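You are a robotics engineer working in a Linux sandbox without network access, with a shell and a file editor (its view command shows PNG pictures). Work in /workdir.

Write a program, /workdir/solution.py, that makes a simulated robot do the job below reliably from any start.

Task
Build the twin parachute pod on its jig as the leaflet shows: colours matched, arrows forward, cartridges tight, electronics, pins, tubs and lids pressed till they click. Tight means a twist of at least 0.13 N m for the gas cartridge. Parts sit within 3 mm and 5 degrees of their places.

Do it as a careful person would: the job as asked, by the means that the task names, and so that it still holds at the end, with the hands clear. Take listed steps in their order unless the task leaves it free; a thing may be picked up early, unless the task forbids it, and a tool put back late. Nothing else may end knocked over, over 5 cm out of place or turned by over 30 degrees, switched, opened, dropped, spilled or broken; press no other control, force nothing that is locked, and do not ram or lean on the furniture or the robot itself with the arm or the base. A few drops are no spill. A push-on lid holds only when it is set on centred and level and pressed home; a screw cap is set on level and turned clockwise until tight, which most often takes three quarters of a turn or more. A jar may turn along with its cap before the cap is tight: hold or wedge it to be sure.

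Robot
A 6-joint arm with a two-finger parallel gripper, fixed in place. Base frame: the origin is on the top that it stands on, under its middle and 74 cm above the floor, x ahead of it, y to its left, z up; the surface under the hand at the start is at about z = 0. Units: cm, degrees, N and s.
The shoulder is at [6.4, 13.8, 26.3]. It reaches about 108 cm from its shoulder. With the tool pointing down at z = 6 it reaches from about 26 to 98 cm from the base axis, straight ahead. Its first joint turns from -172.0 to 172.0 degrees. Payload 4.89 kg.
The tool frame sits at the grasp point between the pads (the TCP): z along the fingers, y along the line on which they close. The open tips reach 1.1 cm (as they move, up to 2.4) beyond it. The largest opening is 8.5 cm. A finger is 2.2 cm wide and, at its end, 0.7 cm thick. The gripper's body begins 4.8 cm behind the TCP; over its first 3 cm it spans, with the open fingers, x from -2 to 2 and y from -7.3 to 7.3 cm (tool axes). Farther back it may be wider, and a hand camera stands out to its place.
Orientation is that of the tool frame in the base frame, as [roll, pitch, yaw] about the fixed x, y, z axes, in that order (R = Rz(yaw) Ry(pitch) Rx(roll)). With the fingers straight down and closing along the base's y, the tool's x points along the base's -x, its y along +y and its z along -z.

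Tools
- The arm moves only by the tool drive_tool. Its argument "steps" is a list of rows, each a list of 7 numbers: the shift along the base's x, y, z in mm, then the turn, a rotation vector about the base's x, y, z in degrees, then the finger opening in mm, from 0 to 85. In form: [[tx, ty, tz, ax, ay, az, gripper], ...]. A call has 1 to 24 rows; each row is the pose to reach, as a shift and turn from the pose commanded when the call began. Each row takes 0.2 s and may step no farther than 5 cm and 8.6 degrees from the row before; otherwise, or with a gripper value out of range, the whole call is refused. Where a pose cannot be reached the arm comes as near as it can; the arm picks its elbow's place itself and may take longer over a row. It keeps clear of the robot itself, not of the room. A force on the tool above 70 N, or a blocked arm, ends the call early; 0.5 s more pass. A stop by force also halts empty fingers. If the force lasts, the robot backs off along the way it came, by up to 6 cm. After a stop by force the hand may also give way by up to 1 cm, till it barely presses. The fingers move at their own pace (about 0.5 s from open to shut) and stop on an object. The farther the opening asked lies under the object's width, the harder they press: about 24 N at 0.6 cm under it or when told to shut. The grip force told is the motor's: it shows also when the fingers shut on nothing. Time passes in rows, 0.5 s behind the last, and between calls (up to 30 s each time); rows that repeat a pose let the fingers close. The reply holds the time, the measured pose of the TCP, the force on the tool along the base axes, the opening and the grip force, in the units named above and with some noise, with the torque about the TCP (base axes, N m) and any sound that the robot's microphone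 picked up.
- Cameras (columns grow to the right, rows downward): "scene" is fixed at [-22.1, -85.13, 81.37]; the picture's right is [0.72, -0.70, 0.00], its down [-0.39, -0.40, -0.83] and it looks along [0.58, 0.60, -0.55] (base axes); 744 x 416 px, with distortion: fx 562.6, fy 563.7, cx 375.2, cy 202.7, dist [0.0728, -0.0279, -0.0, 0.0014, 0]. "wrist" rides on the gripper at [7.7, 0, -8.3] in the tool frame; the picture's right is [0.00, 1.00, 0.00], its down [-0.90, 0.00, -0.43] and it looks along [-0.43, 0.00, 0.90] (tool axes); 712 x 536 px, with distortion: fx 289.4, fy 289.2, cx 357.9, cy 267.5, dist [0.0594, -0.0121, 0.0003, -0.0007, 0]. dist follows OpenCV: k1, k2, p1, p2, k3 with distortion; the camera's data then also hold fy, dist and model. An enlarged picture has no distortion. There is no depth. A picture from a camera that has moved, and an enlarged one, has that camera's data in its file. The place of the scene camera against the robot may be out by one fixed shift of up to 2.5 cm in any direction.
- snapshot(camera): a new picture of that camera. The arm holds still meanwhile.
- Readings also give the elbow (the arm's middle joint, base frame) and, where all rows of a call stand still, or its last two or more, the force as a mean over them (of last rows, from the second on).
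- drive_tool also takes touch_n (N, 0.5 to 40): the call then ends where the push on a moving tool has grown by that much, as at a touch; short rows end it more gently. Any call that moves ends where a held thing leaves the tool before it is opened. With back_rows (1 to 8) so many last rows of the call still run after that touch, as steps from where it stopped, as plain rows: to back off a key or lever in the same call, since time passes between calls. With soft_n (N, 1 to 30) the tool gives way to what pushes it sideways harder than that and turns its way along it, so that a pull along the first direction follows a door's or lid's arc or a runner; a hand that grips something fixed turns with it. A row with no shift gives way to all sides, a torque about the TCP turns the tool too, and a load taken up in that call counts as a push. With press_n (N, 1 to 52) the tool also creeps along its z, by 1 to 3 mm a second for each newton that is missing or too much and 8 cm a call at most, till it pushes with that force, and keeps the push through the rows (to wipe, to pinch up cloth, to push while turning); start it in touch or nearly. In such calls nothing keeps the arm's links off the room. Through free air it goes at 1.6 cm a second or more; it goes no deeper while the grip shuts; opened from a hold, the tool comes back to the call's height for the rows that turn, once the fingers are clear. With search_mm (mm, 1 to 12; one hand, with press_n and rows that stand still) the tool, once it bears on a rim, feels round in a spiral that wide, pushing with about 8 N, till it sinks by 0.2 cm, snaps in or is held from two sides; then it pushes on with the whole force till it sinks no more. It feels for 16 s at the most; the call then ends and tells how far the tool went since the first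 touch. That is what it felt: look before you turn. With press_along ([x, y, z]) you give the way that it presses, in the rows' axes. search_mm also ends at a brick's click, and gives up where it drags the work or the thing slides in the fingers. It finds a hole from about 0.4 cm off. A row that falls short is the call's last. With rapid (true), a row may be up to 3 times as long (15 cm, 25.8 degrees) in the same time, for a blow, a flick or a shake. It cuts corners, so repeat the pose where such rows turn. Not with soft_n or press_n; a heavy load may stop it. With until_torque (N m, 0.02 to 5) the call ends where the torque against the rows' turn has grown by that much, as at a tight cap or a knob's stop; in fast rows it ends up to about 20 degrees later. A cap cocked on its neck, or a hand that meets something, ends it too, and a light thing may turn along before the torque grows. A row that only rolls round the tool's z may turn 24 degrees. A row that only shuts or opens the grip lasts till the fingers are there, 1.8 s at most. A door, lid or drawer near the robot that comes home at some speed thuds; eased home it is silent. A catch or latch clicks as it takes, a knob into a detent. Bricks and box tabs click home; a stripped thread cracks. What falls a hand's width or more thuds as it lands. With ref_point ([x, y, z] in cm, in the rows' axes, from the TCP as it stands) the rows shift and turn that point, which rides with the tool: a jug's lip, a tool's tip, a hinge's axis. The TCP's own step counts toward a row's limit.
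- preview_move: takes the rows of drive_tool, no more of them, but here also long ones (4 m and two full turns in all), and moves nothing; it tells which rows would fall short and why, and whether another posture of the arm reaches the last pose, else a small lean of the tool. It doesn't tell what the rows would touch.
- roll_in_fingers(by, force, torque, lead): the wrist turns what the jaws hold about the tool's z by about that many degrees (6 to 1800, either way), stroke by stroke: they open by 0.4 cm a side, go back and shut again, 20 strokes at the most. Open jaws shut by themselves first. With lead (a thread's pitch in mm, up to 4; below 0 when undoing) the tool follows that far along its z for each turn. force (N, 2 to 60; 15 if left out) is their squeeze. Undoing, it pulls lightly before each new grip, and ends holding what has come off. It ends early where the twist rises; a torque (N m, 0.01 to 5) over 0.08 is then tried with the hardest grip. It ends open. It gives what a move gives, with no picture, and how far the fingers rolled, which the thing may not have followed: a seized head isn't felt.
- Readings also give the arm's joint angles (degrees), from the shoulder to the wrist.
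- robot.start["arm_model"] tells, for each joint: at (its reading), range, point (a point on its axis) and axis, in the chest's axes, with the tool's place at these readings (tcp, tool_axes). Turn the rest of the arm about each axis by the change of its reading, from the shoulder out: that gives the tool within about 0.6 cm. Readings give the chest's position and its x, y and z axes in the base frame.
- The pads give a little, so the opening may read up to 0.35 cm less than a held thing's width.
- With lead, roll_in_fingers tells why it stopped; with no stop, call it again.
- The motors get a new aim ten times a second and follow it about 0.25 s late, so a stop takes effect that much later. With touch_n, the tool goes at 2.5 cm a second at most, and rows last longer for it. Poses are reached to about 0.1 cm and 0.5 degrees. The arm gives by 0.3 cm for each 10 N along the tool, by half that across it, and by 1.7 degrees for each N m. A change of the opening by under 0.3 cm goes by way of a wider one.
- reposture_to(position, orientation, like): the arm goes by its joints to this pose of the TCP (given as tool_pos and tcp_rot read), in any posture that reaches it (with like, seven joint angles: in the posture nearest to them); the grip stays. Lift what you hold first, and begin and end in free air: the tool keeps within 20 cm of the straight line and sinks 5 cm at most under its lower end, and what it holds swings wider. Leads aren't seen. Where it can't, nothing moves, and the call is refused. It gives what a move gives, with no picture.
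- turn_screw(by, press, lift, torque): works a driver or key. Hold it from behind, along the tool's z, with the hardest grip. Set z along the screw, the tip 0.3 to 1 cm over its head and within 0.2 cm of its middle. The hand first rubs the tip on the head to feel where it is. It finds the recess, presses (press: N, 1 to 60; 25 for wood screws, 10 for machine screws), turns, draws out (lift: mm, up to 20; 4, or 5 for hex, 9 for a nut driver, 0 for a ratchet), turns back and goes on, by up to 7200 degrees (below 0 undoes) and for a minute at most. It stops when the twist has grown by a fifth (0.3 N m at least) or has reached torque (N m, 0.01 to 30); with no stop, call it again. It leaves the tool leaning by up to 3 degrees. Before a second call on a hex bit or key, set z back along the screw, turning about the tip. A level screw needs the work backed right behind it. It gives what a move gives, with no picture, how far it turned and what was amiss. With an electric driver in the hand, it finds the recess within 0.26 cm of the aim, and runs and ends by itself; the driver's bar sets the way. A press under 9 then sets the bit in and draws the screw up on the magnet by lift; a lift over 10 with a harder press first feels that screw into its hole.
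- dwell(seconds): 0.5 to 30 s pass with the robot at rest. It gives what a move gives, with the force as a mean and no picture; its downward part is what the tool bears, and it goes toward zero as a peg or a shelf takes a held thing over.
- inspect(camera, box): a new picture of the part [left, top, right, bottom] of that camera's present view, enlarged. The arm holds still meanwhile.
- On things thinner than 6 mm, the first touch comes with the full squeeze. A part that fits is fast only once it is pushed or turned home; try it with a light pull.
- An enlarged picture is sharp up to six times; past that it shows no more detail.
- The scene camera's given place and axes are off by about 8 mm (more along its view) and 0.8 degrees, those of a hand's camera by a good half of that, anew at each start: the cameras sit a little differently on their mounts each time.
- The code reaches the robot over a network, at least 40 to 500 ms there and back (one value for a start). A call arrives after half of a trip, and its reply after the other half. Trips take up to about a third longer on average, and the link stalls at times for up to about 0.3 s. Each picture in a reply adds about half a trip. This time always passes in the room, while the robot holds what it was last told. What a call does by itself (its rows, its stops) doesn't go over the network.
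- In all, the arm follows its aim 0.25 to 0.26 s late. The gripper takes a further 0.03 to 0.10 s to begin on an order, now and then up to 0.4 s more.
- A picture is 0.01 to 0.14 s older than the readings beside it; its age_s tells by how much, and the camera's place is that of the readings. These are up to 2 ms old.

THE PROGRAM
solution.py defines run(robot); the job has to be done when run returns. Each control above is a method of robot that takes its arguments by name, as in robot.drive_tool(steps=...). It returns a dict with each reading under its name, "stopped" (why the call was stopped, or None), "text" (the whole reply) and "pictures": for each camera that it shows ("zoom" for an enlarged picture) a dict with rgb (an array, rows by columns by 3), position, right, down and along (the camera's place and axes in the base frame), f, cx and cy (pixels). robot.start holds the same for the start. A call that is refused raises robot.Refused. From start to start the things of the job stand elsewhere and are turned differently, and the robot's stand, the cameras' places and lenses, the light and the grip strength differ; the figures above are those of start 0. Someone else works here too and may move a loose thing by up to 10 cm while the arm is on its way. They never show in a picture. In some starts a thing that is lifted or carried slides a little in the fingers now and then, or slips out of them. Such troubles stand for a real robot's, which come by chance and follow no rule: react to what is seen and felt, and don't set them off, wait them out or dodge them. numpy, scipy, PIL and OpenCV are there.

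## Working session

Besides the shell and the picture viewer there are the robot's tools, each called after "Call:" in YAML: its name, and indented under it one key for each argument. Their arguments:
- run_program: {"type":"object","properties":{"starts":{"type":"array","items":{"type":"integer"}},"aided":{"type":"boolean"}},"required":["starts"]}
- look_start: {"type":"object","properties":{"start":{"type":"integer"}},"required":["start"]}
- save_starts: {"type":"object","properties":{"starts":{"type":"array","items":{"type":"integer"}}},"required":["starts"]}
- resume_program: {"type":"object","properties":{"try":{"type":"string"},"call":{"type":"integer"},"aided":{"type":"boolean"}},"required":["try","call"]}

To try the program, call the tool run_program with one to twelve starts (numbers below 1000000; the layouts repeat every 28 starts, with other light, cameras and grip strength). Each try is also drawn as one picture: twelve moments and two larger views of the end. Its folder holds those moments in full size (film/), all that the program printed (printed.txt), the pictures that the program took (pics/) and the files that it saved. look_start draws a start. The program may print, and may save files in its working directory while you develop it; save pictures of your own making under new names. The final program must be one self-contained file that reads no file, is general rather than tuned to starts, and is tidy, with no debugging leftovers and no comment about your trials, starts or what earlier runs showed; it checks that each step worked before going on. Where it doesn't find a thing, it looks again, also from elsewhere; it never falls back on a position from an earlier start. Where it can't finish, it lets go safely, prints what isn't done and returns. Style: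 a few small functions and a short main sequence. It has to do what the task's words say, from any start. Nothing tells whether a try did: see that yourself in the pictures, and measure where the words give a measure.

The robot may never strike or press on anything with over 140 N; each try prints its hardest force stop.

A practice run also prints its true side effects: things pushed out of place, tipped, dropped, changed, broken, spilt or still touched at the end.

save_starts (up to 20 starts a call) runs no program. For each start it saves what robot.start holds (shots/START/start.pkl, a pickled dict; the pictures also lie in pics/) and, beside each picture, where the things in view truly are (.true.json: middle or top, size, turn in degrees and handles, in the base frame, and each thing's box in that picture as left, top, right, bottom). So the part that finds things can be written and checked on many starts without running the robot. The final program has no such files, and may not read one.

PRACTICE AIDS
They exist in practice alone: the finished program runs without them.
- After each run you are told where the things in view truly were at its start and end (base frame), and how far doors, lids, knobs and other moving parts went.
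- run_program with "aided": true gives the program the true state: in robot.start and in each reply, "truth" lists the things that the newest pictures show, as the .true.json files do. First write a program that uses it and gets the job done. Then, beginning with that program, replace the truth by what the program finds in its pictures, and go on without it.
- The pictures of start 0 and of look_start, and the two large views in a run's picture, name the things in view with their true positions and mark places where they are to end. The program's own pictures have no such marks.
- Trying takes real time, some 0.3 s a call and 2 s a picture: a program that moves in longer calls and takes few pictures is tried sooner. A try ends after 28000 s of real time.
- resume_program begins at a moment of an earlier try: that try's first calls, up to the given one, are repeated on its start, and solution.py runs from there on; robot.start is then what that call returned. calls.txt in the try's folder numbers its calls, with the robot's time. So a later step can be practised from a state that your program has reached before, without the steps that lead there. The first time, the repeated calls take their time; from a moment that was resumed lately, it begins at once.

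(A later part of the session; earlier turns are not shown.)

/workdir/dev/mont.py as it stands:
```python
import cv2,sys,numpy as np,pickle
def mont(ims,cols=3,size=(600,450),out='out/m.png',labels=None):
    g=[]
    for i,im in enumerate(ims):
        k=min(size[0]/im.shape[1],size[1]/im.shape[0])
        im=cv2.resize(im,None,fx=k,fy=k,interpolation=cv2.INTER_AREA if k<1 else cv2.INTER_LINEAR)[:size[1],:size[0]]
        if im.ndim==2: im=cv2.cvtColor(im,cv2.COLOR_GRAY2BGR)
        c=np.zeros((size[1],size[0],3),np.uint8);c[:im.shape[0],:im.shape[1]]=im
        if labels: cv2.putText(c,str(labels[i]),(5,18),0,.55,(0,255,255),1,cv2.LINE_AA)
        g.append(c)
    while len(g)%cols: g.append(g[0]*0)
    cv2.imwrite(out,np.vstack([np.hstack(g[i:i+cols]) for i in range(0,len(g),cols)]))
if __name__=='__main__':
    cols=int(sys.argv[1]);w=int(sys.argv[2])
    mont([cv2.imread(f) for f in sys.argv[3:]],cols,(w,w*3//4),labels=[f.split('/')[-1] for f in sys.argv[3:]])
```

```bash
cd /workdir && cat src/e_reach.py src/f_arm.py src/g_bench.py
```

```text
# ---------------------------------------------------------------- reach and clearance

SHOULDER = np.array([6., 0., 26.3])
DOWN = spin(y=180)
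FOLD, STRETCH = 15.5, 80.8


def posture(tool):
    """For a pose of the tool: how far the arm is stretched, the wrist's roll, and spheres that cover the arm."""
    out = apply(tool, -24.2 * UP) - SHOULDER
    turn = np.arctan2(out[1], out[0]) - np.arcsin(min(1, 13.4 / norm(out[:2])))
    left = np.array([-np.sin(turn), np.cos(turn), 0])
    link = np.cross(tool[:3, 2], left)
    link /= norm(link)
    span = out - 10 * link - 13.4 * left
    stretch = norm(span)
    along = (stretch ** 2 + 42.5 ** 2 - 39.2 ** 2) / (2 * stretch)
    elbow = (span * along + np.cross(span, left) * np.sqrt(max(0, 42.5 ** 2 - along ** 2))) / stretch
    middles = np.r_[np.linspace(elbow / 2, elbow, 3) + 13.8 * left, np.linspace(elbow, span, 7), [span + 13.4 * left]]
    spheres = np.c_[middles + SHOULDER, [6, 6, 7.5, 7, 6, 6, 6, 6, 6, 6, 6]]
    return stretch * np.sign(span @ np.cross(left, UP)), heading((-link @ tool[:3, 0], link @ tool[:3, 1])), spheres


def hand_spheres(opening, load=None):
    """Spheres in the tool frame that cover the hand and what it holds."""
    gap, tip = opening / 2, fingertip(opening)
    finger = [(.55, gap + .45, tip - .55, .55), (.4, gap + .7, tip - 1.5, .75), (.4, gap + .7, tip - 2.8, .75),
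              (0, gap + 1.4, tip - 5.2, 1.9), (0, 5.3, -7.5, 1.9), (0, 2, -7, 2.2)]
    spheres = sorted({(a * x, b * y, z, radius) for x, y, z, radius in finger for a in (-1, 1) for b in (-1, 1)})
    spheres += [(0, 0, -13, 4.3), (0, 0, -18, 4.3), (0, 0, -24.2, 5.5), (8.3, 0, -9.6, 2.6), (5, 0, -12, 2), (-4, 0, -10, 2)]
    if load:
        ticks = [np.linspace(along.min(), along.max(), 2 + int(np.ptp(along) / 3)) for along in load.kind.points.T]
        spheres += [(*apply(load.place, point), 0) for point in product(*ticks)]
    return np.array(spheres)


def clearances(tools, hand, things):
    """For each pose of the tool, the least distance of hand and arm from each of the things."""
    spheres = np.array([np.r_[np.c_[apply(tool, hand[:, :3]), hand[:, 3]], posture(tool)[2]] for tool in tools])
    gaps = np.full((len(things), *spheres.shape[:2]), 4.)
    for gap, thing in zip(gaps, things):
        near = norm(spheres[..., :3] - thing.middle, axis=2) < thing.kind.size + spheres[..., 3] + 4
        gap[near] = thing.distances(spheres[near][:, :3]) - spheres[near][:, 3]
    return np.c_[gaps.min(2).T, (spheres[..., 2] - spheres[..., 3]).min(1)]


def strain(tools, opening, things):
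    """How awkward this series of poses is; infinite where the arm cannot take one of them."""
    stretch, roll = np.array([posture(tool)[:2] for tool in tools]).T
    slant = 180 - lean(tools[0])
    if stretch.max() > STRETCH or stretch.min() < FOLD or abs(roll).max() > 165 or slant > 62:
        return np.inf
    gaps = clearances(tools, hand_spheres(opening), things).min(0)
    crowding = (2 * ramp(gaps, 1.5, 0) ** 2 + 250 * np.maximum(0, -gaps)).sum()
    limits = ramp(stretch.max(), STRETCH - 2, STRETCH) + ramp(stretch.min(), FOLD + 3, FOLD) + (abs(roll).max() / 160) ** 4
    return crowding + limits + (slant / 25) ** 2


def polar(tool):
    """A pose as radius, bearing and height from the shoulder, and the hand's lean and twist against that bearing."""
    out = tool[:3, 3] - SHOULDER
    local = spin(z=-heading(out)) @ tool
    slant = swing(-UP, local[:3, 2])
    twist, roll = heading(-(pose(turn=-slant) @ local)[:3, 0]), posture(tool)[1]
    return np.array([norm(out[:2]), heading(out), out[2], *slant[:2], wrap(twist + roll) - roll])


def unpolar(radius, bearing, height, slant_x, slant_y, twist):
    """The pose with these polar values, moved along the radius as far as the arm's reach demands."""
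    for _ in range(12):
        tool = pose(SHOULDER, UP * bearing) @ pose((radius, 0, height), (slant_x, slant_y, 0)) @ spin(z=twist) @ DOWN
        stretch = posture(tool)[0]
        if FOLD - .3 <= stretch <= STRETCH + .3:
            break
        radius += min(3, np.clip(stretch, FOLD, STRETCH) - stretch)
    return tool


def sweep(start, end):
    """Poses from one set of polar values to another, one row apart."""
    change = end - start
    length = norm([change[0], np.radians(change[1]) * max(start[0], end[0]), change[2]])
    turn = norm(change[3:5]) + abs(change[1] + change[5]) + abs(change[1]) * max(norm(start[3:5]), norm(end[3:5])) / 57
    return [unpolar(*values) for values in np.linspace(start, end, int(max(length / 3.8, turn / 7.2)) + 2)]


def route(start, goal, hand, things, floor):
    """The lowest clear way up, across and down, with the tool no lower than floor while it crosses."""
    begin, end = polar(start), polar(goal)
    best, least = None, np.inf
    for rise, detour in sorted(product(range(0, 37, 3), (0, -12, 12, -24, 24)), key=lambda way: way[0] + abs(way[1]) / 3):
        cost = rise + abs(detour) / 3
        if cost >= least:
            break
        level = max(floor, min(start[2, 3], goal[2, 3])) + rise - SHOULDER[2]
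        up, over = (np.r_[at[:2], max(at[2], level), at[3:]] for at in (begin, end))
        middle = (up + over) / 2 + [detour, 0, 0, 0, 0, 0]
        across = sweep(up, middle) + sweep(middle, over)[1:]
        cost += 40 * max(0, 2 - clearances(across, hand, things).min())
        if cost < least:
            best, least = sweep(begin, up)[1:] + across + sweep(over, end), cost
    return best


# ---------------------------------------------------------------- the arm

class Setback(Exception):
    """Something went wrong that a new attempt may mend."""


class OutOfReach(Setback):
    """The arm fell short of a pose."""


class Crowded(Setback):
    """A part cannot be gripped where it is."""


class Arm:
    """The robot's controls, in poses."""

    def __init__(self, robot):
        self.robot, self.opening = robot, 8.5
        self.mount, self.tint = MOUNT, None
        self.load = None        # the held thing, with its place in the tool frame
        self.fastened = False
        self.note(robot.start)

    def note(self, reply):
        """Takes in a reply and gives why the call was stopped."""
        turn = Rotation.from_euler('xyz', reply['tcp_rot'], degrees=True).as_rotvec(degrees=True)
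        self.tool, self.width = pose(reply['tool_pos'], turn), reply['gripper_width']
        for sound in re.findall('snap|click|pop', str(reply.get('heard'))):
            self.fastened = sound != 'pop'
        stopped = reply['stopped'] or ''
        if self.load and self.opening == 0 and ('left the tool' in stopped or self.width < .5):
            raise Setback(f'the {self.load.kind.name} left the fingers')
        if 'out of reach' in reply['text']:
            raise OutOfReach('a pose was out of reach')
        return stopped

    def rows(self, poses):
        steps, turns = np.array([between(self.tool, goal) for goal in poses]).transpose(1, 0, 2)
        for before, turn in zip(turns, turns[1:]):
            if norm(turn - before) > 180:
                turn *= 1 - 360 / norm(turn)
        return np.c_[10 * steps, turns * (norm(turns, axis=1).max() > .5), [10 * self.opening] * len(poses)].tolist()

    def reaches(self, poses):
        """Whether the robot says that it can take these poses."""
        way = [unpolar(*values) for values in np.linspace(polar(self.tool), polar(poses[0]), 6)[1:-1]]
        short = self.robot.preview_move(steps=self.rows(way + poses))['text'].split('(')[0]
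        return all(int(row) <= len(way) for row in re.findall(r'\d+', short))

    def drive(self, poses, **options):
        for begin in range(0, len(poses), 24):
            stopped = self.note(self.robot.drive_tool(steps=self.rows(poses[begin:begin + 24]), **options))
            if stopped:
                return stopped
        return ''

    def follow(self, poses):
        """Moves through free air. Where that ends early, backs off the way it came."""
        way = [self.tool]
        for goal in poses:
            way += line(way[-1], goal, 4.6)
        try:
            stopped = self.drive(way[1:] + way[-1:] * 2)
        except OutOfReach:
            passed = np.argmin([norm(place - self.tool) for place in way])
            self.drive(line(self.tool, way[max(0, passed - 2)], 2))
            raise
        if stopped:
            raise Setback(f'a move ended early: {stopped}')

    def move(self, goal):
        self.follow(line(self.tool, goal, 1.5))

    def settle(self, goal):
        for _ in range(3):
            self.move(goal)
            if apart(self.tool, goal) < .07:
                break

    def feel(self, goal, force=4, pace=.3):
        """Moves gently toward a pose and tells whether it touched something on the way."""
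        return bool(self.drive(line(self.tool, goal, pace) + [goal], touch_n=force))

    def press(self, force, **options):
        """Pushes down with this force and eases off again."""
        for push, how in ((force, options), (1, {})):
            self.drive([self.tool] * 6, press_n=push, press_along=[0, 0, -1], **(how or {'soft_n': 1}))

    def roll(self, angle, **options):
        """Turns what is between the fingers along a cartridge's thread."""
        reply = self.robot.roll_in_fingers(by=angle, lead=1.25 * np.sign(angle), **options)
        self.opening = reply['gripper_width']
        return self.note(reply)

    def grip(self, opening):
        self.opening = min(8.5, opening)
        self.drive([self.tool] * 3)

    def look(self, thing=None, margin=0.):
        """A view of the hand camera: all of it, or enlarged around a thing."""
        if thing:
            seen = apply(inv(self.tool @ self.mount), thing.points)
            pixels = 289.3 * seen[:, :2] / np.maximum(seen[:, 2:], 2) + [358, 267.5]
            spread = np.ptp(pixels, axis=0) * .55 + 289.3 * margin / seen[:, 2].mean()
            half = np.clip(max(spread * [.75, 1]), 45, 265) * np.array([4 / 3, 1])
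            middle = np.clip((pixels.min(0) + pixels.max(0)) / 2, half, [711, 535] - half)
            reply = self.robot.inspect(camera='wrist', box=np.r_[middle - half, middle + half].astype(int).tolist())
        else:
            reply = self.robot.snapshot(camera='wrist')
        picture = reply['pictures']['zoom' if thing else 'wrist']
        self.tint = self.tint or table_tint(picture)
        return View(picture, self.tool, self.width, self.mount, self.tint)


# ---------------------------------------------------------------- the bench

class Bench:
    """What is known of the work place."""

    def __init__(self):
        self.jig = self.leaflet = None
        self.fixed = [Thing(STAND, np.eye(4))]
        self.built, self.loose = [], []
        self.misses = []        # poses of the tool in which a grip has failed

    def things(self, without=None):
        return [thing for thing in self.fixed + self.built + self.loose + [self.leaflet] if thing not in (None, without)]

    def seat(self):
        """The pose in which the next part belongs."""
        return (self.built[0].place if self.built else self.jig.place @ shift(z=2.3)) @ pose(STEPS[len(self.built)][1])

    def is_over_seat(self, thing):
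        return apart(pose(thing.middle), self.seat()) < 2.7

    def wanted(self):
        return [kind for kind, _ in STEPS[len(self.built):]]

    def floor(self, spot):
        """The height of what a thing at this spot would rest on."""
        x, y, _ = apply(inv(self.jig.place), (*spot[:2], 0))
        return 2.2 if abs(x) < 11 and abs(y) < 6.4 else .6 if abs(x) < 12 and abs(y + 1) < 8.5 else 0

    def is_loose(self, thing, wary=False):
        """Whether a find is a part of its own, and not another look of a known thing or a picture on the leaflet."""
        alike = [other for other in self.loose + self.built
                 if thing.kind.colours[0] in other.kind.colours or wary and other in self.loose]
        return not ((abs(apply(inv(self.leaflet.place), thing.middle)[:2]) < [21, 8]).all()
                    or any(other.covers(thing) or other.kind is not PLATE and thing.covers(other) for other in alike))

    def free_spot(self, thing):
        """A bare place on the table, in easy reach and away from its edge, to set a thing down on."""
        local = level_grid((0, 0, 0), 32, 2).reshape(-1, 3)
        grid = apply(self.jig.place, local)
        room = np.min([((apply(inv(other.place), grid) @ FACES[:-2:3].T)[:, None] - other.kind.bounds[:, :-2:3]).max(2).min(1)
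                       if lean(other.place) < 20 else norm(grid - other.middle, axis=1) - other.kind.size
                       for other in self.things(thing)] + [local[:, 1] + 35], 0)
        merit = (5 * np.minimum(room - thing.kind.size, 7) - abs(norm((grid - SHOULDER)[:, :2], axis=1) - 60) / 2
                 - norm(local, axis=1) / 2 - norm(grid - thing.middle, axis=1) / 10)
        ranked = grid[np.argsort(-merit - RANDOM.random(len(grid)))]
        handy = (spot for spot in ranked
                 if strain([pose(spot, UP * heading(spot - SHOULDER)) @ shift(0, -12, 10) @ DOWN], 8.5, self.fixed[:1]) < 1)
        return next(handy, ranked[0])


def travel(arm, bench, goal):
    """Takes the hand, and what it holds, to a pose by a way that clears everything known."""
    hand = hand_spheres(arm.width if arm.load else max(arm.opening, arm.width), arm.load)
    hang = max(tool[2, 3] - apply(tool, hand[:, :3])[:, 2].min() for tool in (arm.tool, goal))
    arm.follow(route(arm.tool, goal, hand, bench.things(), hang + (5.5 if arm.load else 8)))


def take_station(arm, bench, poses):
    """Travels to the first of these poses that is easy for the arm, and tells whether there is one."""
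    costs = [strain([tool], 8.5, bench.things()) + rank / 2 for rank, tool in enumerate(poses)]
    for rank in np.argsort(costs):
        if costs[rank] < 12 and arm.reaches([poses[rank]]):
            arm.opening = 8.5
            travel(arm, bench, poses[rank])
            return True
    return False


def look_down_on(arm, bench, target, height):
    out = np.r_[target[:2], 0] - SHOULDER
    radius = np.clip(norm(out[:2]), 42, 68)
    pitch = 5 + np.degrees(np.arctan2(radius - norm(out[:2]), height))
    take_station(arm, bench, [pose(SHOULDER, UP * (heading(out) + aside))
                              @ pose((radius + farther, 0, height - SHOULDER[2]), (0, pitch, 0)) @ DOWN @ pose(-MOUNT[:3, 3])
                              for aside, farther in product((0, 12, -12, 24), (0, 8, -8, 16))])
    return arm.look()


def circle(arm, bench, thing, stations, margin):
    """Enlarged views of a thing. A station is the hand's turn, slant, offset to the side and distance."""
    views = []
    for turn, slant, side, distance in stations:
        frame = pose(thing.middle, UP * (heading(thing.middle - SHOULDER) - 12))
        poses = [frame @ spin(y=inward) @ spin(z=turn) @ spin(y=slant * share) @ shift(0, side, distance + farther) @ DOWN
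                 for inward, share, farther in product((0, -20, 20, -40), (1, .3), (0, 7))]
        if take_station(arm, bench, poses):
            views.append(arm.look(thing, margin))
    return views or [arm.look()]


def find_jig(arm, bench):
    """Looks for the jig from above, first where the scene camera points, and places the bench's furniture by it."""
    scene = arm.robot.start['pictures']['scene']
    eye, along = np.array(scene['position']), np.array(scene['along'])
    bearing = heading(eye - along * eye[2] / along[2] - SHOULDER)
    start = polar(arm.tool)
    arm.drive(sweep(start, start + [0, np.clip(bearing - start[1], -4, 4), 37 - arm.tool[2, 3], 0, 0, 0]))
    for aside, radius in ((0, 54), (20, 64), (-20, 44), (55, 54), (-55, 54)):
        arm.tint = None
        view = look_down_on(arm, bench, apply(pose(SHOULDER, UP * max(bearing + aside, -85)), (radius, 0, 0)), 62)
        foot = view.camera[:3, 3] * [1, 1, 0]
        score, place = match(JIG, [view], [pose(foot, UP * turn) for turn in range(0, 360, 5)], 40)
        support, place, _ = fit(JIG, place, [view], [1, 1, .01, .01, .01, 5], 1.2)
        if score > .5 and support > .4:
            bench.jig = Thing(JIG, place)
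            bench.fixed += [bench.jig] + [Thing(kind, place) for kind in FURNITURE]
            return
    raise Setback('the jig was not found')


def study(arm, bench, thing):
    """Looks at the jig, or the plate on it, from all sides. This gives its exact place and how the camera sits on the hand."""
    views = circle(arm, bench, thing, ((-130, 10, 9, 18), (-100, -18, -9, 26), (-10, 5, -8, 15),
                                       (10, -5, 8, 30), (100, 18, 9, 24), (130, -10, -9, 17)), 1.5)
    for reach in (1.7, .7, .25):
        support, thing.place, error = fit(thing.kind, thing.place, views, [1, 1, .003, .01, .01, 2], reach, calibrate=True)
        arm.mount = arm.mount @ error
    return support


def survey(arm, bench):
    """Looks over the whole bench for the leaflet and the parts that are still wanted."""
    jig = bench.jig.place
    views = [look_down_on(arm, bench, apply(jig, (x, y, 0)) + RANDOM.uniform(-4, 4, 3), 54)
             for x, y in ((-28, 16), (-28, -16), (2, -16), (32, -16), (32, 16), (2, 16))]
    place = match(LEAFLET, views, [jig @ pose((0, 30, 0), UP * turn) for turn in range(-24, 25, 4)], 25)[1]
    bench.leaflet = Thing(LEAFLET, fit(LEAFLET, place, views, [3, 3, .01, .01, .01, 5], 2.5)[1])
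    bench.loose, wanted = [], bench.wanted()
    for thing in detect(wanted, views, jig[:3, 3], 60, 8, bench.floor):
        if thing.kind in wanted and thing.score > .18 and bench.is_loose(thing, wary=thing.score < .4):
            bench.loose.append(thing)
            wanted.remove(thing.kind)


def examine(arm, bench, guess):
    """Looks at a part from all sides to tell how it lies and what it rests on."""
    views = circle(arm, bench, guess, [(turn, -20, 0, 13) for turn in (-135, -45, 45, 135)], 4)
    tops = [other.points[:, 2].max() for other in bench.built + bench.loose
            if apart(other.place, pose(guess.middle)) < other.kind.radius + guess.kind.size]
    return make_out(guess.kind, views, guess.middle[:2], np.arange(0, max(tops + [2]) + .5, guess.kind.size / 8 + .55))


def look_around(arm, bench, thing):
    """Seeks a part near the place where it was thought to be, and forgets it if it is not there."""
    bench.loose.remove(thing)
    views = [look_down_on(arm, bench, thing.middle + RANDOM.uniform(-6, 6, 3), height) for height in (34, 42)]
    guesses = filter(bench.is_loose, detect([thing.kind], views, thing.middle * [1, 1, 0], 24, 6, bench.floor))
    for guess in sorted([*guesses][:2] + [replace(thing, score=.25)], key=sureness, reverse=True):
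        found = examine(arm, bench, guess)
        if found.score > .27 and bench.is_loose(found) or found.score > .45 and bench.is_over_seat(found):
            bench.loose.insert(0, found)
            return


def find(arm, bench, kind):
    """A loose part of this kind. One that had been lost, or that does not stand upright, gets a closer look."""
    if kind not in [thing.kind for thing in bench.loose]:
        survey(arm, bench)
        for thing in bench.loose[::-1]:
            if lean(thing.place) > 35 or thing.kind is kind and bench.built:
                look_around(arm, bench, thing)
    for thing in bench.loose:
        if thing.kind is kind:
            return thing
    raise Setback(f'no {kind.name} was found')
```

```bash
cd /workdir && cat src/h_grasp.py src/i_task.py
```

```text
# ---------------------------------------------------------------- choosing a grip

HARDEST = 70                # the most that a grip may cost


@dataclass
class Grasp:
    frame: np.ndarray       # the tool in the part's frame
    width: float
    seats: bool = False     # whether the part can be fitted with it
    rough: bool = False     # it only serves to take the part out of a tight place
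    goal: np.ndarray = None
    final: bool = False     # whether the goal is the part's seat

    @property
    def opening(self):
        return min(8.5, self.width + (.7 if self.rough else 1.2))


def grasps(thing):
    """The ways to grip a thing squarely where it is, with the fingers closing along a level line."""
    kind, upright = thing.kind, lean(thing.place) < 35
    for side, tilt in product(np.arange(kind.sides) * 360 / kind.sides, range(-150, 151, 10)):
        across = (PLATE_GRIP if kind is PLATE else np.eye(4)) @ spin(z=side)
        if abs((thing.place @ across)[2, 1]) > .35 or upright and abs(tilt) > 50:
            continue
        width = PLATE_GRIP_WIDTH if kind is PLATE else np.ptp(kind.points @ across[:3, 1])
        height = kind.tips + pad_depth(spin(y=tilt)) if upright else min(kind.tips + .9, kind.height - .5)
        tool = thing.place @ across @ shift(z=height) @ spin(y=tilt) @ DOWN @ shift(z=.9 - fingertip(width))
        lowest = apply(thing.place, UP * height)[2] - pad_depth(tool)
        lift = 0 if upright else max(0, thing.points[:, 2].min() + .2 - lowest)
        seats = abs(tilt) <= kind.slant and (upright or height - pad_depth(spin(y=tilt)) > kind.entry)
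        yield Grasp(inv(thing.place) @ shift(z=lift) @ tool, width, seats)


def rough_grasps(thing):
    """The ways to grip a thing from above across whatever comes between the pads."""
    low, top = np.percentile(thing.points[:, 2], [0, 100])
    pads = np.array(list(product(np.linspace(-1.1, 1.1, 9), np.arange(-5, 5, .1), (-.1, -.6, -1.1))))
    for turn, aside, share in product(range(0, 360, 15), (0, -.7, .7), (.65, .85)):
        tips = pose((*thing.bulk[:2], top - min(share * (top - low), 4)), UP * turn) @ DOWN @ shift(x=aside)
        held = pads[thing.distances(apply(tips, pads)) < .05, 1]
        if len(held) and np.ptp(held) < 7.5:
            tool = tips @ shift(0, (held.min() + held.max()) / 2, -fingertip(np.ptp(held)))
            yield Grasp(inv(thing.place) @ tool, np.ptp(held), rough=True)


def pad_depth(tool):
    """How far the fingers' lowest corner lies under the middle of the pads' grip."""
    return .9 * abs(tool[2, 2]) + 1.1 * abs(tool[2, 0])


def stand_off(thing, grasp, gap):
    """The grasp's pose, drawn back till the fingertips are so far from the thing."""
    depth = fingertip(grasp.width) - apply(inv(grasp.frame), thing.kind.points)[:, 2].min()
    return thing.place @ grasp.frame @ shift(z=-min(depth, 5) - gap)


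def seat_goals(kind, grasp, seat):
    if seat is not None and grasp.seats:
        for turn in np.arange(kind.sides if kind.repeat < 360 else 1) * 360 / kind.sides:
            yield 0, seat @ spin(z=turn)


def table_goals(thing, grasp, spot):
    """Poses on the table, with a cost: low where a new grip gets farther from them, high where the thing only moves."""
    side = spin(z=90 - heading(grasp.frame[:3, 1]))
    rolls = ({70: 14, 90: 18, 110: 22} if lean(thing.place) > 135 else {76: 8, 50: 20} if thing.kind is PIN
             else {0: 8, 20: 16})
    ways = [(cost, spin(y=sign * roll) @ side) for roll, cost in rolls.items() for sign in {1, -np.sign(roll) or 1}]
    for (cost, attitude), turn in product(ways * (not grasp.rough) + [(30, attitude_of(thing.place))], range(0, 360, 30)):
        yield cost, resting(thing.kind, spin(z=turn) @ attitude, spot)


def with_goal(grasp, goals, kind, things, limit):
    """The cost of the easiest of these goals and the grip with that goal, if one costs less than the limit."""
    best = None
    for extra, goal in goals:
        if extra < limit:
            way = [shift(z=rise) @ goal @ grasp.frame for rise in (.2 if extra else kind.slack, kind.entry + 4)]
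            cost = extra + strain(way, grasp.opening, things)
            if cost < limit and 45 < lean(goal) < 135:
                next_grip = pose(goal[:3, 3] + 2 * UP, UP * heading(goal[:3, 2])) @ spin(y=45) @ DOWN
                cost += min(15, strain([next_grip, next_grip @ shift(z=-8)], 4, things))
            if cost < limit:
                limit, best = cost, replace(grasp, goal=goal, final=not extra)
    return limit, best


def pick_cost(bench, thing, grasp):
    """How awkward it is to take a thing up like this, and more so where that has failed before."""
    tool = thing.place @ grasp.frame
    way = [tool, shift(z=2) @ tool, stand_off(thing, grasp, 1), stand_off(thing, grasp, 6)]
    failures = sum(norm((tool - miss)[:3, 3]) < 1.5 and abs(tool[:3, 1] @ miss[:3, 1]) > .9 for miss in bench.misses)
    return strain(way, grasp.opening, bench.things(thing)) + grasp.width / 4 + 5 * grasp.rough + 6 * failures ** 2


def is_in_reach(arm, thing, grasp):
    """Asks the robot whether it can take a thing up and put it down like this, with room to feel about and to draw back."""
    home = grasp.goal @ grasp.frame
    around = [shift(x, y, -.3) @ home for x, y in product((-.4, .4), repeat=2)]
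    return (arm.reaches([stand_off(thing, grasp, 6), thing.place @ grasp.frame])
            and arm.reaches([shift(z=thing.kind.entry + 3) @ home, *around, unpolar(*polar(home @ shift(z=-4)))]))


def choose_grasp(arm, bench, thing, seat, whim):
    """The easiest grip that takes the thing to its seat, else to a free spot. whim adds chance to the choice."""
    others, spot = bench.things(thing), bench.free_spot(thing)
    options = [*grasps(thing), *(rough_grasps(thing) if thing.kind is not PLATE else ())]
    picks, ways = [(pick_cost(bench, thing, grasp) + whim * RANDOM.random(), grasp) for grasp in options], []
    for cost, grasp in sorted(picks + [(HARDEST, None)], key=first):
        while ways and ways[0][0] <= cost:
            best = ways.pop(0)[1]
            if is_in_reach(arm, thing, best):
                return best
        if not grasp:
            raise Crowded(f'there is no room to grip the {thing.kind.name}')
        goals = [*seat_goals(thing.kind, grasp, seat), *table_goals(thing, grasp, spot)]
        extra, planned = with_goal(grasp, goals, thing.kind, others, (ways[0][0] + 1 if ways else HARDEST) - cost)
        if planned:
            ways = sorted(ways + [(cost + extra, planned)], key=first)


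# ---------------------------------------------------------------- handling a part

def align(thing, former):
    """Of the poses in which the thing looks the same, takes the one nearest to its former pose."""
    twist, step = heading((inv(thing.place) @ former)[:3, 1]) - 90, thing.kind.repeat
    thing.place = thing.place @ spin(z=round(twist / step) * step if step else twist)


def approach(arm, bench, thing, seat, whim):
    """Brings the open hand over a part and measures it from near by. Gives the grip, or None if the part is not as thought."""
    for _ in range(4):
        grasp = choose_grasp(arm, bench, thing, seat, whim)
        arm.opening = 8.5
        travel(arm, bench, stand_off(thing, grasp, 9 if thing.kind is PLATE else 6))
        views, former = [arm.look(thing, 3)], thing.place
        found = recognise(thing, views, 3)
        unmarked = thing.kind.repeat == 360 and facing(found, views) < .55
        if found.score < (.33 if lean(former) < 2 else .22) or found.place[:3, 2] @ former[:3, 2] < .8 or unmarked:
            return None
        thing.place = found.place
        align(thing, former)
        step, turn = between(former, thing.place)
        if norm(step) > 1.5 or norm(turn) > 32 or pick_cost(bench, thing, grasp) > HARDEST:
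            continue
        arm.opening = grasp.opening
        arm.settle(stand_off(thing, grasp, 1.5))
        views.append(arm.look(thing, 1))
        if remeasure(thing, views):
            align(thing, former)
            return grasp
    return None


def pick(arm, bench, thing, grasp):
    """Grips a part and tells whether the fingers closed on it as they should."""
    arm.settle(stand_off(thing, grasp, .5))
    tool = thing.place @ grasp.frame
    arm.feel(tool, pace=.4)
    miss = apply(inv(arm.tool), tool[:3, 3])
    if norm(miss) < .5:
        arm.grip(0)
        if (.5 if grasp.rough else grasp.width - .35) < arm.width < grasp.width + .25:
            arm.load = Thing(thing.kind, shift(miss[0], 0, miss[2]) @ inv(grasp.frame))
            bench.loose.remove(thing)
            return True
    print(f'Trying again: the fingers did not get hold of the {thing.kind.name}.')
    bench.misses.append(tool)
    arm.opening = grasp.opening
    let_go(arm)
    return False


def slides(kind):
    """How a held part may have slid, the least first: its drop and pivot, and the doubt that is left in both."""
    yield from ((0, 0, .08, .01), (0, 0, .4, .01))
    ways = product(np.arange(-.7, kind.height - kind.tips, .7), range(-42, 43, 6))
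    for drop, pivot in sorted(ways, key=lambda way: abs(way[0]) + abs(way[1]) / 10):
        yield drop, pivot, .4, 4


def check_load(arm):
    """Measures how the part sits in the fingers. Its score tells how well the picture bears that out."""
    load = arm.load
    frame = load.place @ spin(z=heading(load.place[1, :3]) - 90)
    view = arm.look(Thing(load.kind, arm.tool @ load.place), 1.3)
    view.camera = inv(frame) @ arm.mount
    former, pads = load.place, apply(inv(frame), UP * (fingertip(arm.width) - .9))
    twist, load.score = 5 if load.kind.sides == 24 else .5, .35
    for rank, (drop, pivot, play, tilt) in enumerate(slides(load.kind)):
        guess = pose(pads, (0, pivot, 0)) @ pose(-pads - UP * drop) @ inv(frame) @ former
        support, place, _ = fit(load.kind, guess, [view], [play, .05, play, 1.5, tilt, twist], play + .15)
        score = support - .035 * min(rank, 3) - lean(place) / 300
        if score > load.score:
            load.score, load.place = score, frame @ place
        if load.score > (.85 if rank < 2 else .7):
            break
    align(load, former)


def carry(arm, bench, goal, height):
    """Brings the held part so high over its goal, and gives the tool's pose that has it in the goal."""
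    arm.move(unpolar(*polar(shift(z=2) @ arm.tool)))
    check_load(arm)
    travel(arm, bench, shift(z=height) @ goal @ inv(arm.load.place))
    check_load(arm)
    return goal @ inv(arm.load.place)


def let_go(arm):
    arm.load = None
    arm.grip(arm.opening or arm.width + .9)
    with suppress(OutOfReach):
        arm.move(unpolar(*polar(arm.tool @ shift(z=-6))))


def set_down(arm, bench, goal):
    home = carry(arm, bench, goal, 4)
    if not arm.feel(shift(z=.6) @ home, 2.5):
        arm.feel(shift(z=-2) @ home, 2, .1)
    arm.press(2)
    bench.loose.insert(0, Thing(arm.load.kind, goal))
    let_go(arm)


# ---------------------------------------------------------------- fitting a part

def sits_well(arm, bench, grasp):
    """Whether the part can be fitted as it is held. A cartridge has to be on the axis that the wrist turns about."""
    kind, place = arm.load.kind, arm.load.place
    if kind is CARTRIDGE and norm(apply(place, [0 * UP, kind.height * UP])[:, :2], axis=1).max() > .22:
        return False
    step, turn = between(grasp.frame, inv(place))
    return (arm.load.score > .45 and norm(step) < np.clip((kind.height - kind.tips) / 2, .6, 1.5) and norm(turn) < 12
            and strain([shift(z=kind.slack) @ grasp.goal @ inv(place)], grasp.opening, bench.things()) < HARDEST)


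def insert(arm, bench, grasp):
    """Lowers the held part into its seat, feeling for it where it catches."""
    kind = arm.load.kind
    for _ in range(3):
        home = carry(arm, bench, grasp.goal, kind.entry + 2.4)
        if not sits_well(arm, bench, grasp):
            raise Setback(f'the {kind.name} has slid too far in the fingers')
        arm.settle(shift(z=kind.entry + .4) @ home)
        arm.feel(shift(z=-.4) @ home, 3)
        for push in (True, True, False):
            if arm.fastened or arm.tool[2, 3] - home[2, 3] < kind.slack:
                return
            if push:
                arm.press(16 if kind.clicks else 8, search_mm=4)
    raise Setback(f'the {kind.name} did not go in')


def click_home(arm):
    """Presses till the part has clicked and stays so when it is let go. A new grip lets a canted part settle."""
    for force in (15, 20, 30, 40):
        if not arm.fastened:
            arm.grip(0)
            arm.press(force)
        arm.grip(arm.width + .9)
        if arm.fastened:
            return
    raise Setback(f'the {arm.load.kind.name} did not click')


def screw(arm):
    """Turns the cartridge down its stud till it is tight."""
    for _ in range(4):
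        if 'torque asked' in arm.roll(720, torque=.2):
            return
    raise Setback('the gas cartridge did not come tight')


def tamp(arm, bench, thing):
    """Pushes a parachute down its tub with the shut fingers and tells whether it lies on the piston."""
    top = pose(apply(thing.place, UP * (thing.kind.height + fingertip(0))), UP * heading(-arm.tool[:3, 0])) @ DOWN
    arm.opening = 0
    travel(arm, bench, shift(z=6) @ top)
    touched = arm.feel(shift(z=-.5) @ top, 5)
    if touched and arm.tool[2, 3] - top[2, 3] > .3:
        arm.press(12)
    seated = touched and abs(arm.tool[2, 3] - top[2, 3]) < .35
    arm.move(shift(z=6) @ top)
    return seated


def is_seated(arm, bench, thing):
    """Checks that a part sits in its seat, with a second look from farther off if the first one doubts it."""
    if thing.kind in PARACHUTES.values():
        return tamp(arm, bench, thing)
    arm.grip(8.5)
    doubt = [.3, .3, .5, 2, 2, 2] if thing.kind is PLATE else [.05, .05, .5, .1, .1, 20]
    for reach in (.5, .25):
        support, place, _ = fit(thing.kind, thing.place, [arm.look(thing, 1)], doubt, reach)
        step, turn = between(thing.place, place)
        if support > .35 and norm(step) < .3 and norm(turn[:2]) < 1.5 and (thing.kind.repeat < 360 or abs(turn[2]) < 4):
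            return True
        arm.move(unpolar(*polar(shift(z=4) @ arm.tool)))
    return False


def bring(arm, bench, thing, seat, whim):
    """Fits a part or, without a seat or a grip that suits it, takes it to a free spot. Tells whether it is fitted."""
    try:
        grasp = approach(arm, bench, thing, seat, whim)
    except Crowded:
        if seat is None:
            raise
        make_room(arm, bench, thing, whim)
        return False
    if not (grasp and pick(arm, bench, thing, grasp)):
        look_around(arm, bench, thing)
        return False
    if not grasp.final:
        set_down(arm, bench, grasp.goal)
        return False
    if thing.kind is CARTRIDGE and apart(thing.place, seat) < .5:
        arm.roll(-1400)
        arm.grip(0)
    insert(arm, bench, grasp)
    if thing.kind is CARTRIDGE:
        screw(arm)
    elif thing.kind.clicks:
        click_home(arm)
    thing.place = grasp.goal
    bench.loose.insert(0, thing)
    let_go(arm)
    return True


# ---------------------------------------------------------------- the job

def recover(arm, bench):
    """Frees the hand after a setback: sets down what it still holds, and seeks what it has lost."""
    held = arm.load and Thing(arm.load.kind, arm.tool @ arm.load.place)
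    if not held:
        if arm.tool[2, 3] < 12:
            let_go(arm)
    elif arm.opening == 0 and arm.width > .5 and not arm.fastened:
        grasp = Grasp(inv(arm.load.place), arm.width)
        goals = table_goals(held, grasp, bench.free_spot(held))
        set_down(arm, bench, with_goal(grasp, goals, held.kind, bench.things(), np.inf)[1].goal)
    else:
        bench.loose.insert(0, held)
        let_go(arm)
        former, held.place = held.place, bench.seat() if bench.is_over_seat(held) else pose(held.middle * [1, 1, 0])
        align(held, former)
        if not is_home(arm, bench, held):
            look_around(arm, bench, held)


def is_home(arm, bench, thing):
    """Whether a part may have got into its seat by itself, so that it must not be pulled at."""
    return apart(thing.place, bench.seat()) < .5 and (arm.fastened or thing.kind in PARACHUTES.values())


def drag_out(arm, bench, thing):
    """Draws a part toward open space, with the shut fingers resting on its top."""
    others, top, ways = bench.things(thing), np.r_[thing.bulk[:2], thing.points[:, 2].max()], []
    for bearing in range(0, 360, 20):
        pull = apply(spin(z=bearing), (4, 0, 0))
        room = sum(min(1.5, other.distances(thing.points + share * pull).min()) for other in others for share in (.4, 1))
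        for slant, turn in product((0, 20, 40), range(0, 360, 90)):
            tool = pose(top, UP * bearing) @ spin(y=slant) @ spin(z=turn) @ DOWN @ shift(z=-fingertip(0))
            ways.append((strain([tool, pose(pull) @ tool], 0, others) - 3 * room + 3 * RANDOM.random(), tool, pull))
    _, tool, pull = min(ways, key=first)
    arm.opening = 0
    travel(arm, bench, shift(z=4) @ tool)
    if arm.feel(shift(z=thing.bulk[2] - top[2]) @ tool, 2, .15):
        arm.drive(line(arm.tool, pose(pull) @ arm.tool, .3), press_n=3, press_along=[0, 0, -1], soft_n=5)
    arm.move(unpolar(*polar(shift(z=4) @ arm.tool)))
    look_around(arm, bench, thing)


def make_room(arm, bench, thing, whim):
    """Moves a near neighbour away from a part that cannot be gripped, or the part away from what hems it in."""
    near = [other for other in bench.loose if other is not thing and other.kind is not PLATE
            and other.distances(thing.points).min() < 2 + other.kind.height / 2]
    if near and (thing.kind is PLATE or RANDOM.random() < .6):
        bring(arm, bench, RANDOM.choice(near), None, whim)
    else:
        drag_out(arm, bench, thing)


def attempt(arm, bench, kind, whim):
    """One attempt at the next step. It may also end with a part moved aside, set upright or found anew."""
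    thing, seat = find(arm, bench, kind), bench.seat()
    for other in bench.loose:
        if kind is PLATE and other is not thing and (abs(apply(inv(seat), other.points)[:, :2]) < [11.8, 7.3]).all(1).any():
            return bring(arm, bench, other, None, whim)
    if is_home(arm, bench, thing) or bring(arm, bench, thing, seat, whim):
        if is_seated(arm, bench, thing) or arm.fastened:
            bench.loose.remove(thing)
            bench.built.append(thing)
            return True
        print(f'Trying again: the {kind.name} is not in its seat.')
        look_around(arm, bench, thing)
    return False


def install(arm, bench, kind):
    """Carries out one step of the leaflet, trying anew after a setback."""
    shaken = arm.fastened = False
    for tries in range(20):
        try:
            if shaken:
                recover(arm, bench)
                shaken = False
            if attempt(arm, bench, kind, tries / 3):
                return
        except (Setback, arm.robot.Refused) as setback:
            print(f'Trying again: {setback}.')
            shaken = True
    raise Setback(f'the {kind.name} could not be fitted')


def withdraw(arm):
    """Lowers what is still held till it rests, lets go and takes the hand away."""
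    with suppress(Setback):
        if arm.load:
            arm.feel(shift(z=-arm.tool[2, 3]) @ arm.tool, 2.5)
    with suppress(Setback):
        let_go(arm)
        arm.move(unpolar(*polar(shift(z=8) @ arm.tool)))


def run(robot):
    arm, bench = Arm(robot), Bench()
    try:
        find_jig(arm, bench)
        study(arm, bench, bench.jig)
        for kind, _ in STEPS:
            install(arm, bench, kind)
            if kind is PLATE:
                study(arm, bench, bench.built[0])
                bench.fixed.append(Thing(CLIPS, bench.built[0].place))
        print('The pod is built.')
    except (Setback, robot.Refused) as reason:
        print(f'Stopped: {reason}. Not fitted: {", ".join(kind.name for kind in bench.wanted())}.')
    withdraw(arm)
```

```bash
cd /workdir && cat dev/debug.py dev/faults.py dg fd lg dev/ed.py dev/lib.py
```

```text
# ================= development wrapper (not part of the final program)
import pickle, time, traceback, builtins
np.set_printoptions(precision=2, suppress=True, linewidth=220)
LOG = open('log.txt', 'w', buffering=1); DBG = dict(n=0, t=0, truth={}, views=[], fits=[], depth=0)
def log(*a): builtins.print('%4d %5.0f' % (DBG['n'], DBG['t']), ' ' * DBG['depth'], *a, file=LOG)
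def print(*a): a[0].startswith('Trying') or builtins.print(a[0][:70] if a[0].startswith('Stopped') else a[0][-700:]); log('!!!!', *a)
def show(T): return '%s y%.1f t%s' % (T[:3, 3], heading(T[:3, 0]), swing(UP, T[:3, 2])[:2].round(1))
NAMES = {'carrier plate': 'plate', 'white piston': 'piston', 'green trigger unit': 'trigger unit', 'yellow backup battery': 'battery', 'red safety pin': 'safety pin', 'orange packed parachute': 'orange parachute', 'blue packed parachute': 'blue parachute'}
def err(t):
    T = DBG['truth'].get(t.kind.name, []); c = apply(t.place, UP * .75) if t.kind is PLATE else t.middle
    if not T: return ''
    o = min(T, key=lambda o: norm(c - o['centre']))
    return ' ERR %s yaw %s tilt %s' % ((c - o['centre']).round(2), o['yaw'], o['tilt'])
def fmt(x):
    if isinstance(x, Thing): return '<%s %.2f %s%s>' % (x.kind.name, x.score, show(x.place), err(x))
    if isinstance(x, Kind): return x.name
    if isinstance(x, Grasp): return '<grasp w%.1f tilt %d final %s>' % (x.width, 999 if x.rough else 180 - lean(x.frame), x.final)
    if isinstance(x, np.ndarray): return show(x) if x.shape == (4, 4) else str(x)
    if isinstance(x, float): return '%.2f' % x
    if isinstance(x, View): return 'v%d' % x.id
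    if isinstance(x, (list, tuple)): return '[' + ' '.join(map(fmt, x)) + ']'
    return '' if isinstance(x, (Arm, Bench)) else str(x)
class Spy:
    def __init__(s, r): s.r = r; s.start = r.start; s.Refused = r.Refused
    def __getattr__(s, name):
        def call(**k):
            DBG['n'] += 1
            r = getattr(s.r, name)(**k); DBG['t'] = r.get('t', DBG['t'])
            seen = {}
            for o in (r.get('truth') or []) if r.get('pictures') else []:
                if 'centre' in o: seen.setdefault(NAMES.get(o['name'], o['name']), []).append(o)
            for n, T in seen.items():
                old = DBG['truth'].get(n, []); cnt = 2 if n in ('piston', 'safety pin', 'gas cartridge') else 1
                for o in T:
                    if len(old) >= cnt and min(norm(np.subtract(o['centre'], p['centre'])) for p in old) > .35 and not (DBG['arm'].load and DBG['arm'].load.kind.name == n): log('   MOVED', n, [p['centre'] for p in old], '->', o['centre'], o['tilt'])
                keep = sorted(old, key=lambda p: -min(norm(np.subtract(o['centre'], p['centre'])) for o in T))
                DBG['truth'][n] = (T + [p for p in keep if min(norm(np.subtract(o['centre'], p['centre'])) for o in T) > .35])[:cnt]
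            o = {a: b for a, b in k.items() if a not in ('steps', 'press_along')}
            if name not in ('inspect', 'snapshot') and (o or r['stopped'] or r.get('heard') or 'short' in r['text']):
                log('  >', name[:5], o, r.get('tool_pos'), 'F', r.get('wrist_force'), 'w', r.get('gripper_width'), ' ; '.join(l[:110] for l in r['text'].split('\n') if not l.startswith(('chest', 'elbow', 'joint', 't:', 'tool_pos', 'tcp_rot', 'wrist_f', 'torque', 'gripper_w', 'grasp_f', 'mean f', 'truth'))).replace("the force on the tool changed by as much as was asked; the commanded pose now lies on the", 'touch'))
            return r
        return call
def traced(name, enter=False):
    f = globals()[name]
    def g(*a, **k):
        if enter: log(name, *[fmt(x) for x in a if not isinstance(x, (Arm, Bench))])
        DBG['depth'] += 1; DBG.setdefault('stack', []).append(name); t = time.process_time()
        if name == 'check_load': old = a[0].load.place
        try: r = f(*a, **k)
        finally: DBG['depth'] -= 1; DBG['stack'].pop()
        if name == 'fit':
            if 'check_load' not in DBG['stack']: DBG['fits'].append((list(DBG['stack']), a[0].name, a[1], [v.id for v in a[2]], r))
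            if DBG['stack'][-1] in ('is_seated', 'study', 'find_jig', 'survey'): log('fit', a[0].name, fmt(a[2]), '%.2f' % r[0], 'moved', *between(a[1], r[1]), *(between(np.eye(4), r[2]) if k else ()))
        elif name == 'detect':
            for x in r: log('   cand', fmt(x))
        elif name == 'check_load': DBG['fits'].append((['check_load'], a[0].load.kind.name, old, [len(DBG['views']) - 1], (a[0].load.score, a[0].load.place, 0))); log('load', 'v%d' % (len(DBG['views']) - 1), 'slid', *[x.round(2) for x in between(old, a[0].load.place)], fmt(Thing(a[0].load.kind, a[0].tool @ a[0].load.place, a[0].load.score)), 'w', a[0].width)
        elif name in ('survey', 'look_around'): log('loose', len(a[1].loose), 'of', len(a[1].wanted()), 'cpu %.0f' % (time.process_time() - t), fmt(a[1].leaflet))
        elif not enter and 'detect' not in DBG['stack'] and 'recognise' not in DBG['stack'] and 'examine' not in DBG['stack']: log(name, *[fmt(x) for x in a if isinstance(x, list) or name == 'choose_grasp' and isinstance(x, Thing)], '->', fmt(r), 'mark %.2f' % marked(r.kind, r.place, a[1]) if name == 'recognise' else 'v%d' % (len(DBG['views']) - 1), 'cpu %.1f' % (time.process_time() - t))
        return r
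    globals()[name] = g
for n in ('install', 'pick', 'insert', 'set_down', 'recover', 'look_around', 'survey', 'drag_out', 'make_room'): traced(n, True)
for n in ('fit', 'detect', 'recognise', 'refine', 'choose_grasp', 'check_load', 'study', 'find_jig', 'is_seated', 'examine'): traced(n)
_view = View.__init__
def view_init(s, picture, tool, opening, mount, tint):
    _view(s, picture, tool, opening, mount, tint); s.id = len(DBG['views'])
    DBG['views'].append((dict(picture, rgb=cv2.imencode('.png', picture['rgb'])[1]), tool, opening, mount, tint, dict(DBG['truth'])))
View.__init__ = view_init
_arm = Arm.__init__
def arm_init(s, r): DBG['arm'] = s; _arm(s, r)
Arm.__init__ = arm_init
_run = run
def run(robot):
    try: _run(Spy(robot))
    except Exception: print(traceback.format_exc())
    log('END cpu', time.process_time())
    pickle.dump({k: DBG[k] for k in ('views', 'fits')}, open('debug.pkl', 'wb'))


# ================= fault injection (development only)
_follow = Arm.follow; FAULT = dict(done=set(range(0)), rng=None, p=.6)
def follow(self, poses):
    import inspect
    if FAULT['rng'] is None: FAULT['rng'] = np.random.default_rng(int(abs(self.robot.start['pictures']['wrist']['f']) * 1000))
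    rng = FAULT['rng']; caller = inspect.stack()[1]
    if self.load and self.opening == 0 and caller.function == 'travel':
        step = len(caller.frame.f_locals['bench'].built)
        if step not in FAULT['done']:
            FAULT['done'].add(step)
            if rng.random() < FAULT['p'] * (.4 if step == 0 else 1):
                k = int(len(poses) * rng.random() ** .7); poses = (poses + poses[-1:] * 3)[:k + 3]
                if len(poses) > 24: self.drive(poses[:-8]); poses = poses[-8:]
                rows = self.rows(poses)
                for r in rows[-3:]: r[6] = min(85, self.width * 10 + 6)
                log('INJECT', self.load.kind.name)
                self.robot.drive_tool(steps=rows)
                self.grip(0)
    _follow(self, poses)
Arm.follow = follow
#!/usr/bin/env python3
import sys,re,glob,numpy as np
for pat in sys.argv[1:]:
  for f in sorted(glob.glob(f'/workdir/runs/{pat}/log.txt')):
    out=[];cur='';nload=0;stage=''
    for l in open(f):
        n=l[:4].strip();t=l[11:].strip()
        if t.startswith('install'): cur=t[8:].replace('safety ','').replace('gas ','')
        if t.startswith('pick'): nload=0
        if t.split(' ')[0] in('install','pick','insert','set_down','recover','look_around','survey','choose_grasp'): stage=t.split(' ')[0]
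        def add(s): out.append(f'{n}:{s}')
        if '!!!!' in t and 'is built' not in t: add(t[5:70].replace('Trying again: ','!'))
        elif t.startswith('MOVED') and stage=='choose_grasp':
            m=re.match(r'MOVED (.*?) (\[\[.*\]\]) -> (\[.*\]) (\S+)',t);d=min(np.linalg.norm(np.array(eval(m[2]))-eval(m[3]),axis=1))
            if max(p[2] for p in eval(m[2]))<5.1 and d>.8: add(f'moved {m[1]} {d:.0f} (at {cur})')
        elif t.startswith('load'):
            nload+=1;m=re.match(r'load (v\d+) slid \[(.*?)\] \[(.*?)\] <(.*?) (\d\.\d+)',t);d=np.array(m[2].split(),float);r=np.array(m[3].split(),float)
            if abs(d).max()>.25 or abs(r).max()>3 or float(m[5])<.7: add(f'slid#{nload} {m[4]} {m[1]} {np.linalg.norm(d):.1f} {np.linalg.norm(r):.0f}° s{m[5]}')
        elif t.startswith('is_seated') and 'False' in t: add('NOTSEATED '+cur)
        elif t.startswith(('set_down','look_around')): add(t.split(' ')[0])
        elif t.startswith('loose') and stage=='survey': add('survey '+'/'.join(t.split()[1:4:2]))
        elif t.startswith('recognise'):
            s=float(re.search(r' (\d\.\d+) ',t)[1])
            if s<.5: add(f'rec {cur} {t.split()[1]} {s}')
        elif t.startswith('fit'):
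            m=re.match(r'fit (.*?) \[(.*?)\] (\S+)',t)
            if float(m[3])<.5 and m[1]!='leaflet': add(f'fit {m[1]} {m[2][:4]} {m[3]}')
        elif t.startswith('>'):
            if 'search_mm' in t: add('search '+cur)
            h=re.search(r'heard: (.*?)( ;|$)',t)
            if h and not re.fullmatch(r'.{0,12}(snap|click)\S*',h[1]): add('heard '+h[1][:40])
            if re.search(r"press_n': [234]0",t): add('press'+re.search(r"press_n': (\d+)",t)[1]+' '+cur)
    print(f.split('/')[3],'|',' | '.join(out))
#!/usr/bin/env python3
# per step digest of fault runs
import sys,re,glob
for pat in sys.argv[1:]:
  for f in sorted(glob.glob(f'/workdir/runs/{pat}/log.txt')):
    steps=[]
    for l in open(f):
        n=l[:4].strip();t=l[11:].strip()
        if t.startswith('install'): steps.append([n+' '+t[8:].replace('safety ','').replace('gas ','').replace('orange ','o').replace('blue ','b')+':'])
        if not steps: continue
        a=steps[-1].append
        if t.startswith('INJECT'): a('INJ')
        elif '!!!!' in t:
            for k,v in (('left the f','lost'),('out of reach','REACH'),('get hold','MISS'),('not click','NOCLICK'),('no room','CROWD'),('was found','NF'),('slid too','slid'),('not go in','NOIN'),('not in its','NOTSEAT'),('early','EARLY'),('Stopped','STOP'),('built','ok'),('',t[5:40])):
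                if k in t: a(v);break
        elif t.startswith('examine'):
            m=re.search(r'<.*? (\d\.\d+) .* t\[(.*?)\] ERR \[(.*?)\] yaw \S+ tilt (\d+)',t)
            if m:
                ln=sum(float(x)**2 for x in m[2].split())**.5;e=sum(float(x)**2 for x in m[3].split())**.5
                a(f'ex{m[1][1:]}/{m[4]}'+('' if e<.4 and abs(ln-int(m[4]))<8 else f'(e{e:.0f},{ln:.0f})'))
        elif t.startswith(('set_down','drag_out','make_room')): a({'s':'sd','d':'drag','m':'room'}[t[0]])
        elif t.startswith('survey') and len(steps)>1: a('SURVEY')
        elif 'pop' in t and 'heard' in t: a('pop')
        elif 'passed its limit' in t: a('FORCE')
    def rl(s):
        o=[]
        for x in s:
            if o and o[-1][0]==x:o[-1][1]+=1
            else:o.append([x,1])
        o=[x+(f'*{k}' if k>1 else '') for x,k in o];o=o if len(o)<18 else o[:14]+['...']+o[-2:]
        return ' '.join(o).replace('INJ lost','I')
    print(f.split('/')[3],'|',' | '.join(rl(s) for s in steps if len(s)>1))
#!/bin/sh
# lg run from to [pattern]
awk -v a=$2 -v b=$3 '$1>=a && $1<=b' runs/$1/log.txt | grep -E "${4:-.}" | sed 's/  */ /g; s/\[ /[/g; s/ \]/]/g; s/stopped in row/row/; s/the tool went since the first touch/went/; s/\([^0-9]\)0\.\([0-9]\)/\1.\2/g' | cut -c1-${W:-200}
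import glob
def sub(old,new,count=1):
    hits=[f for f in sorted(glob.glob('/workdir/src/*.py'))+['/workdir/dev/debug.py'] if old in open(f).read()]
    assert len(hits)==1,(hits,old)
    s=open(hits[0]).read();assert count==0 or s.count(old)==count,(s.count(old),old);open(hits[0],'w').write(s.replace(old,new))
def func(name,new,indent=''):
    import re
    for f in sorted(glob.glob('/workdir/src/*.py')):
        s=open(f).read();m=re.search(r'^%sdef %s\(.*?\n(?=\n+(?:%s)?\S|\n*\Z)'%(indent,name,indent),s,re.S|re.M)
        if m: open(f,'w').write(s[:m.start()]+new.strip('\n')+'\n'+s[m.end():]);return
    assert 0,name
import pickle,glob,sys,time,os
sys.path.insert(0,'/workdir/dev')
from mont import mont
for f in sorted(glob.glob('/workdir/src/[a-z]_*.py')): exec(compile(open(f).read(),f,'exec'))
np.set_printoptions(precision=2,suppress=True,linewidth=220)
KIND={'carrier plate':PLATE,'white piston':PISTON,'green trigger unit':TRIGGER,'yellow backup battery':BATTERY,'gas cartridge':CARTRIDGE,'red safety pin':PIN,'leaflet':LEAFLET,'jig':JIG}
for c in BAYS: KIND.update({c+' tub':TUBS[c],c+' lid':LIDS[c],c+' packed parachute':PARACHUTES[c]})
def truepose(o): return pose([*o['centre'][:2],o['foot_top_z'][0]],[0,0,o['yaw']])
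def draw(kind,place,view,im=None,reach=3):
    if im is None: im=(255*(view.rgb[...,::-1].clip(0,255)/255)**.7*(.6+.4*view.open[...,None])).astype(np.uint8).copy()
    e=edge_points(kind,place,view,reach);p=view.pixels(apply(place,e[:,:3]))
    for a,b in zip(p,e): cv2.circle(im,tuple(np.int32(a*8)),12,(255,0,255) if b[7]<1.5 else (0,255,0) if norm(a-b[5:7])<1 else (0,0,255),-1,cv2.LINE_AA,3)
    return im
def crop(im,kind,place,view,m=1.35):
    p=view.pixels(apply(place,kind.points));c=(p.max(0)+p.min(0))/2;h=int(np.clip(np.ptp(p,axis=0).max()*m,20,900));return cv2.getRectSubPix(im,(h,h),tuple(map(float,c)))
def show(T): return '%s yaw %.1f tilt %s'%(T[:3,3],heading(T[:3,0]),swing(UP,T[:3,2])[:2].round(1))
FILES=sorted(glob.glob('/workdir/runs/014_*/views.pkl'))
def load(f):
    D=pickle.load(open(f,'rb'));D['tint']=table_tint(D['views'][0]['pic']);D['mount']=MOUNT
    D['get']=lambda *n:[View(v['pic'],v['tool'],v['width'],D['mount'],D['tint']) for v in D['views'] if v['name'] in n];return D
BYNAME={k.name:k for k in KIND.values()}
class Run:
    def __init__(s,name):
        s.D=pickle.load(open(glob.glob(f'/workdir/runs/{name}/debug.pkl')[0],'rb'));s.fits=s.D['fits'];s.name=name
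    def view(s,i,mount=None,hand=False):
        p,tool,op,m,tint,truth=s.D['views'][i];m=m if mount is None else mount
        v=View(dict(p,rgb=cv2.imdecode(p['rgb'],1)),tool,op,m,tint);v.truth=truth;v.mount=m
        if hand: v.camera=m
        return v
    def overlay(s,i):
        F=[f for f in s.fits if i in f[3]];v=s.view(i,hand=bool(F) and 'check_load' in F[-1][0])
        if F: return draw(BYNAME[F[-1][1]],F[-1][4][1],v)
        return (255*(v.rgb[...,::-1].clip(0,255)/255)**.7).astype(np.uint8)
```

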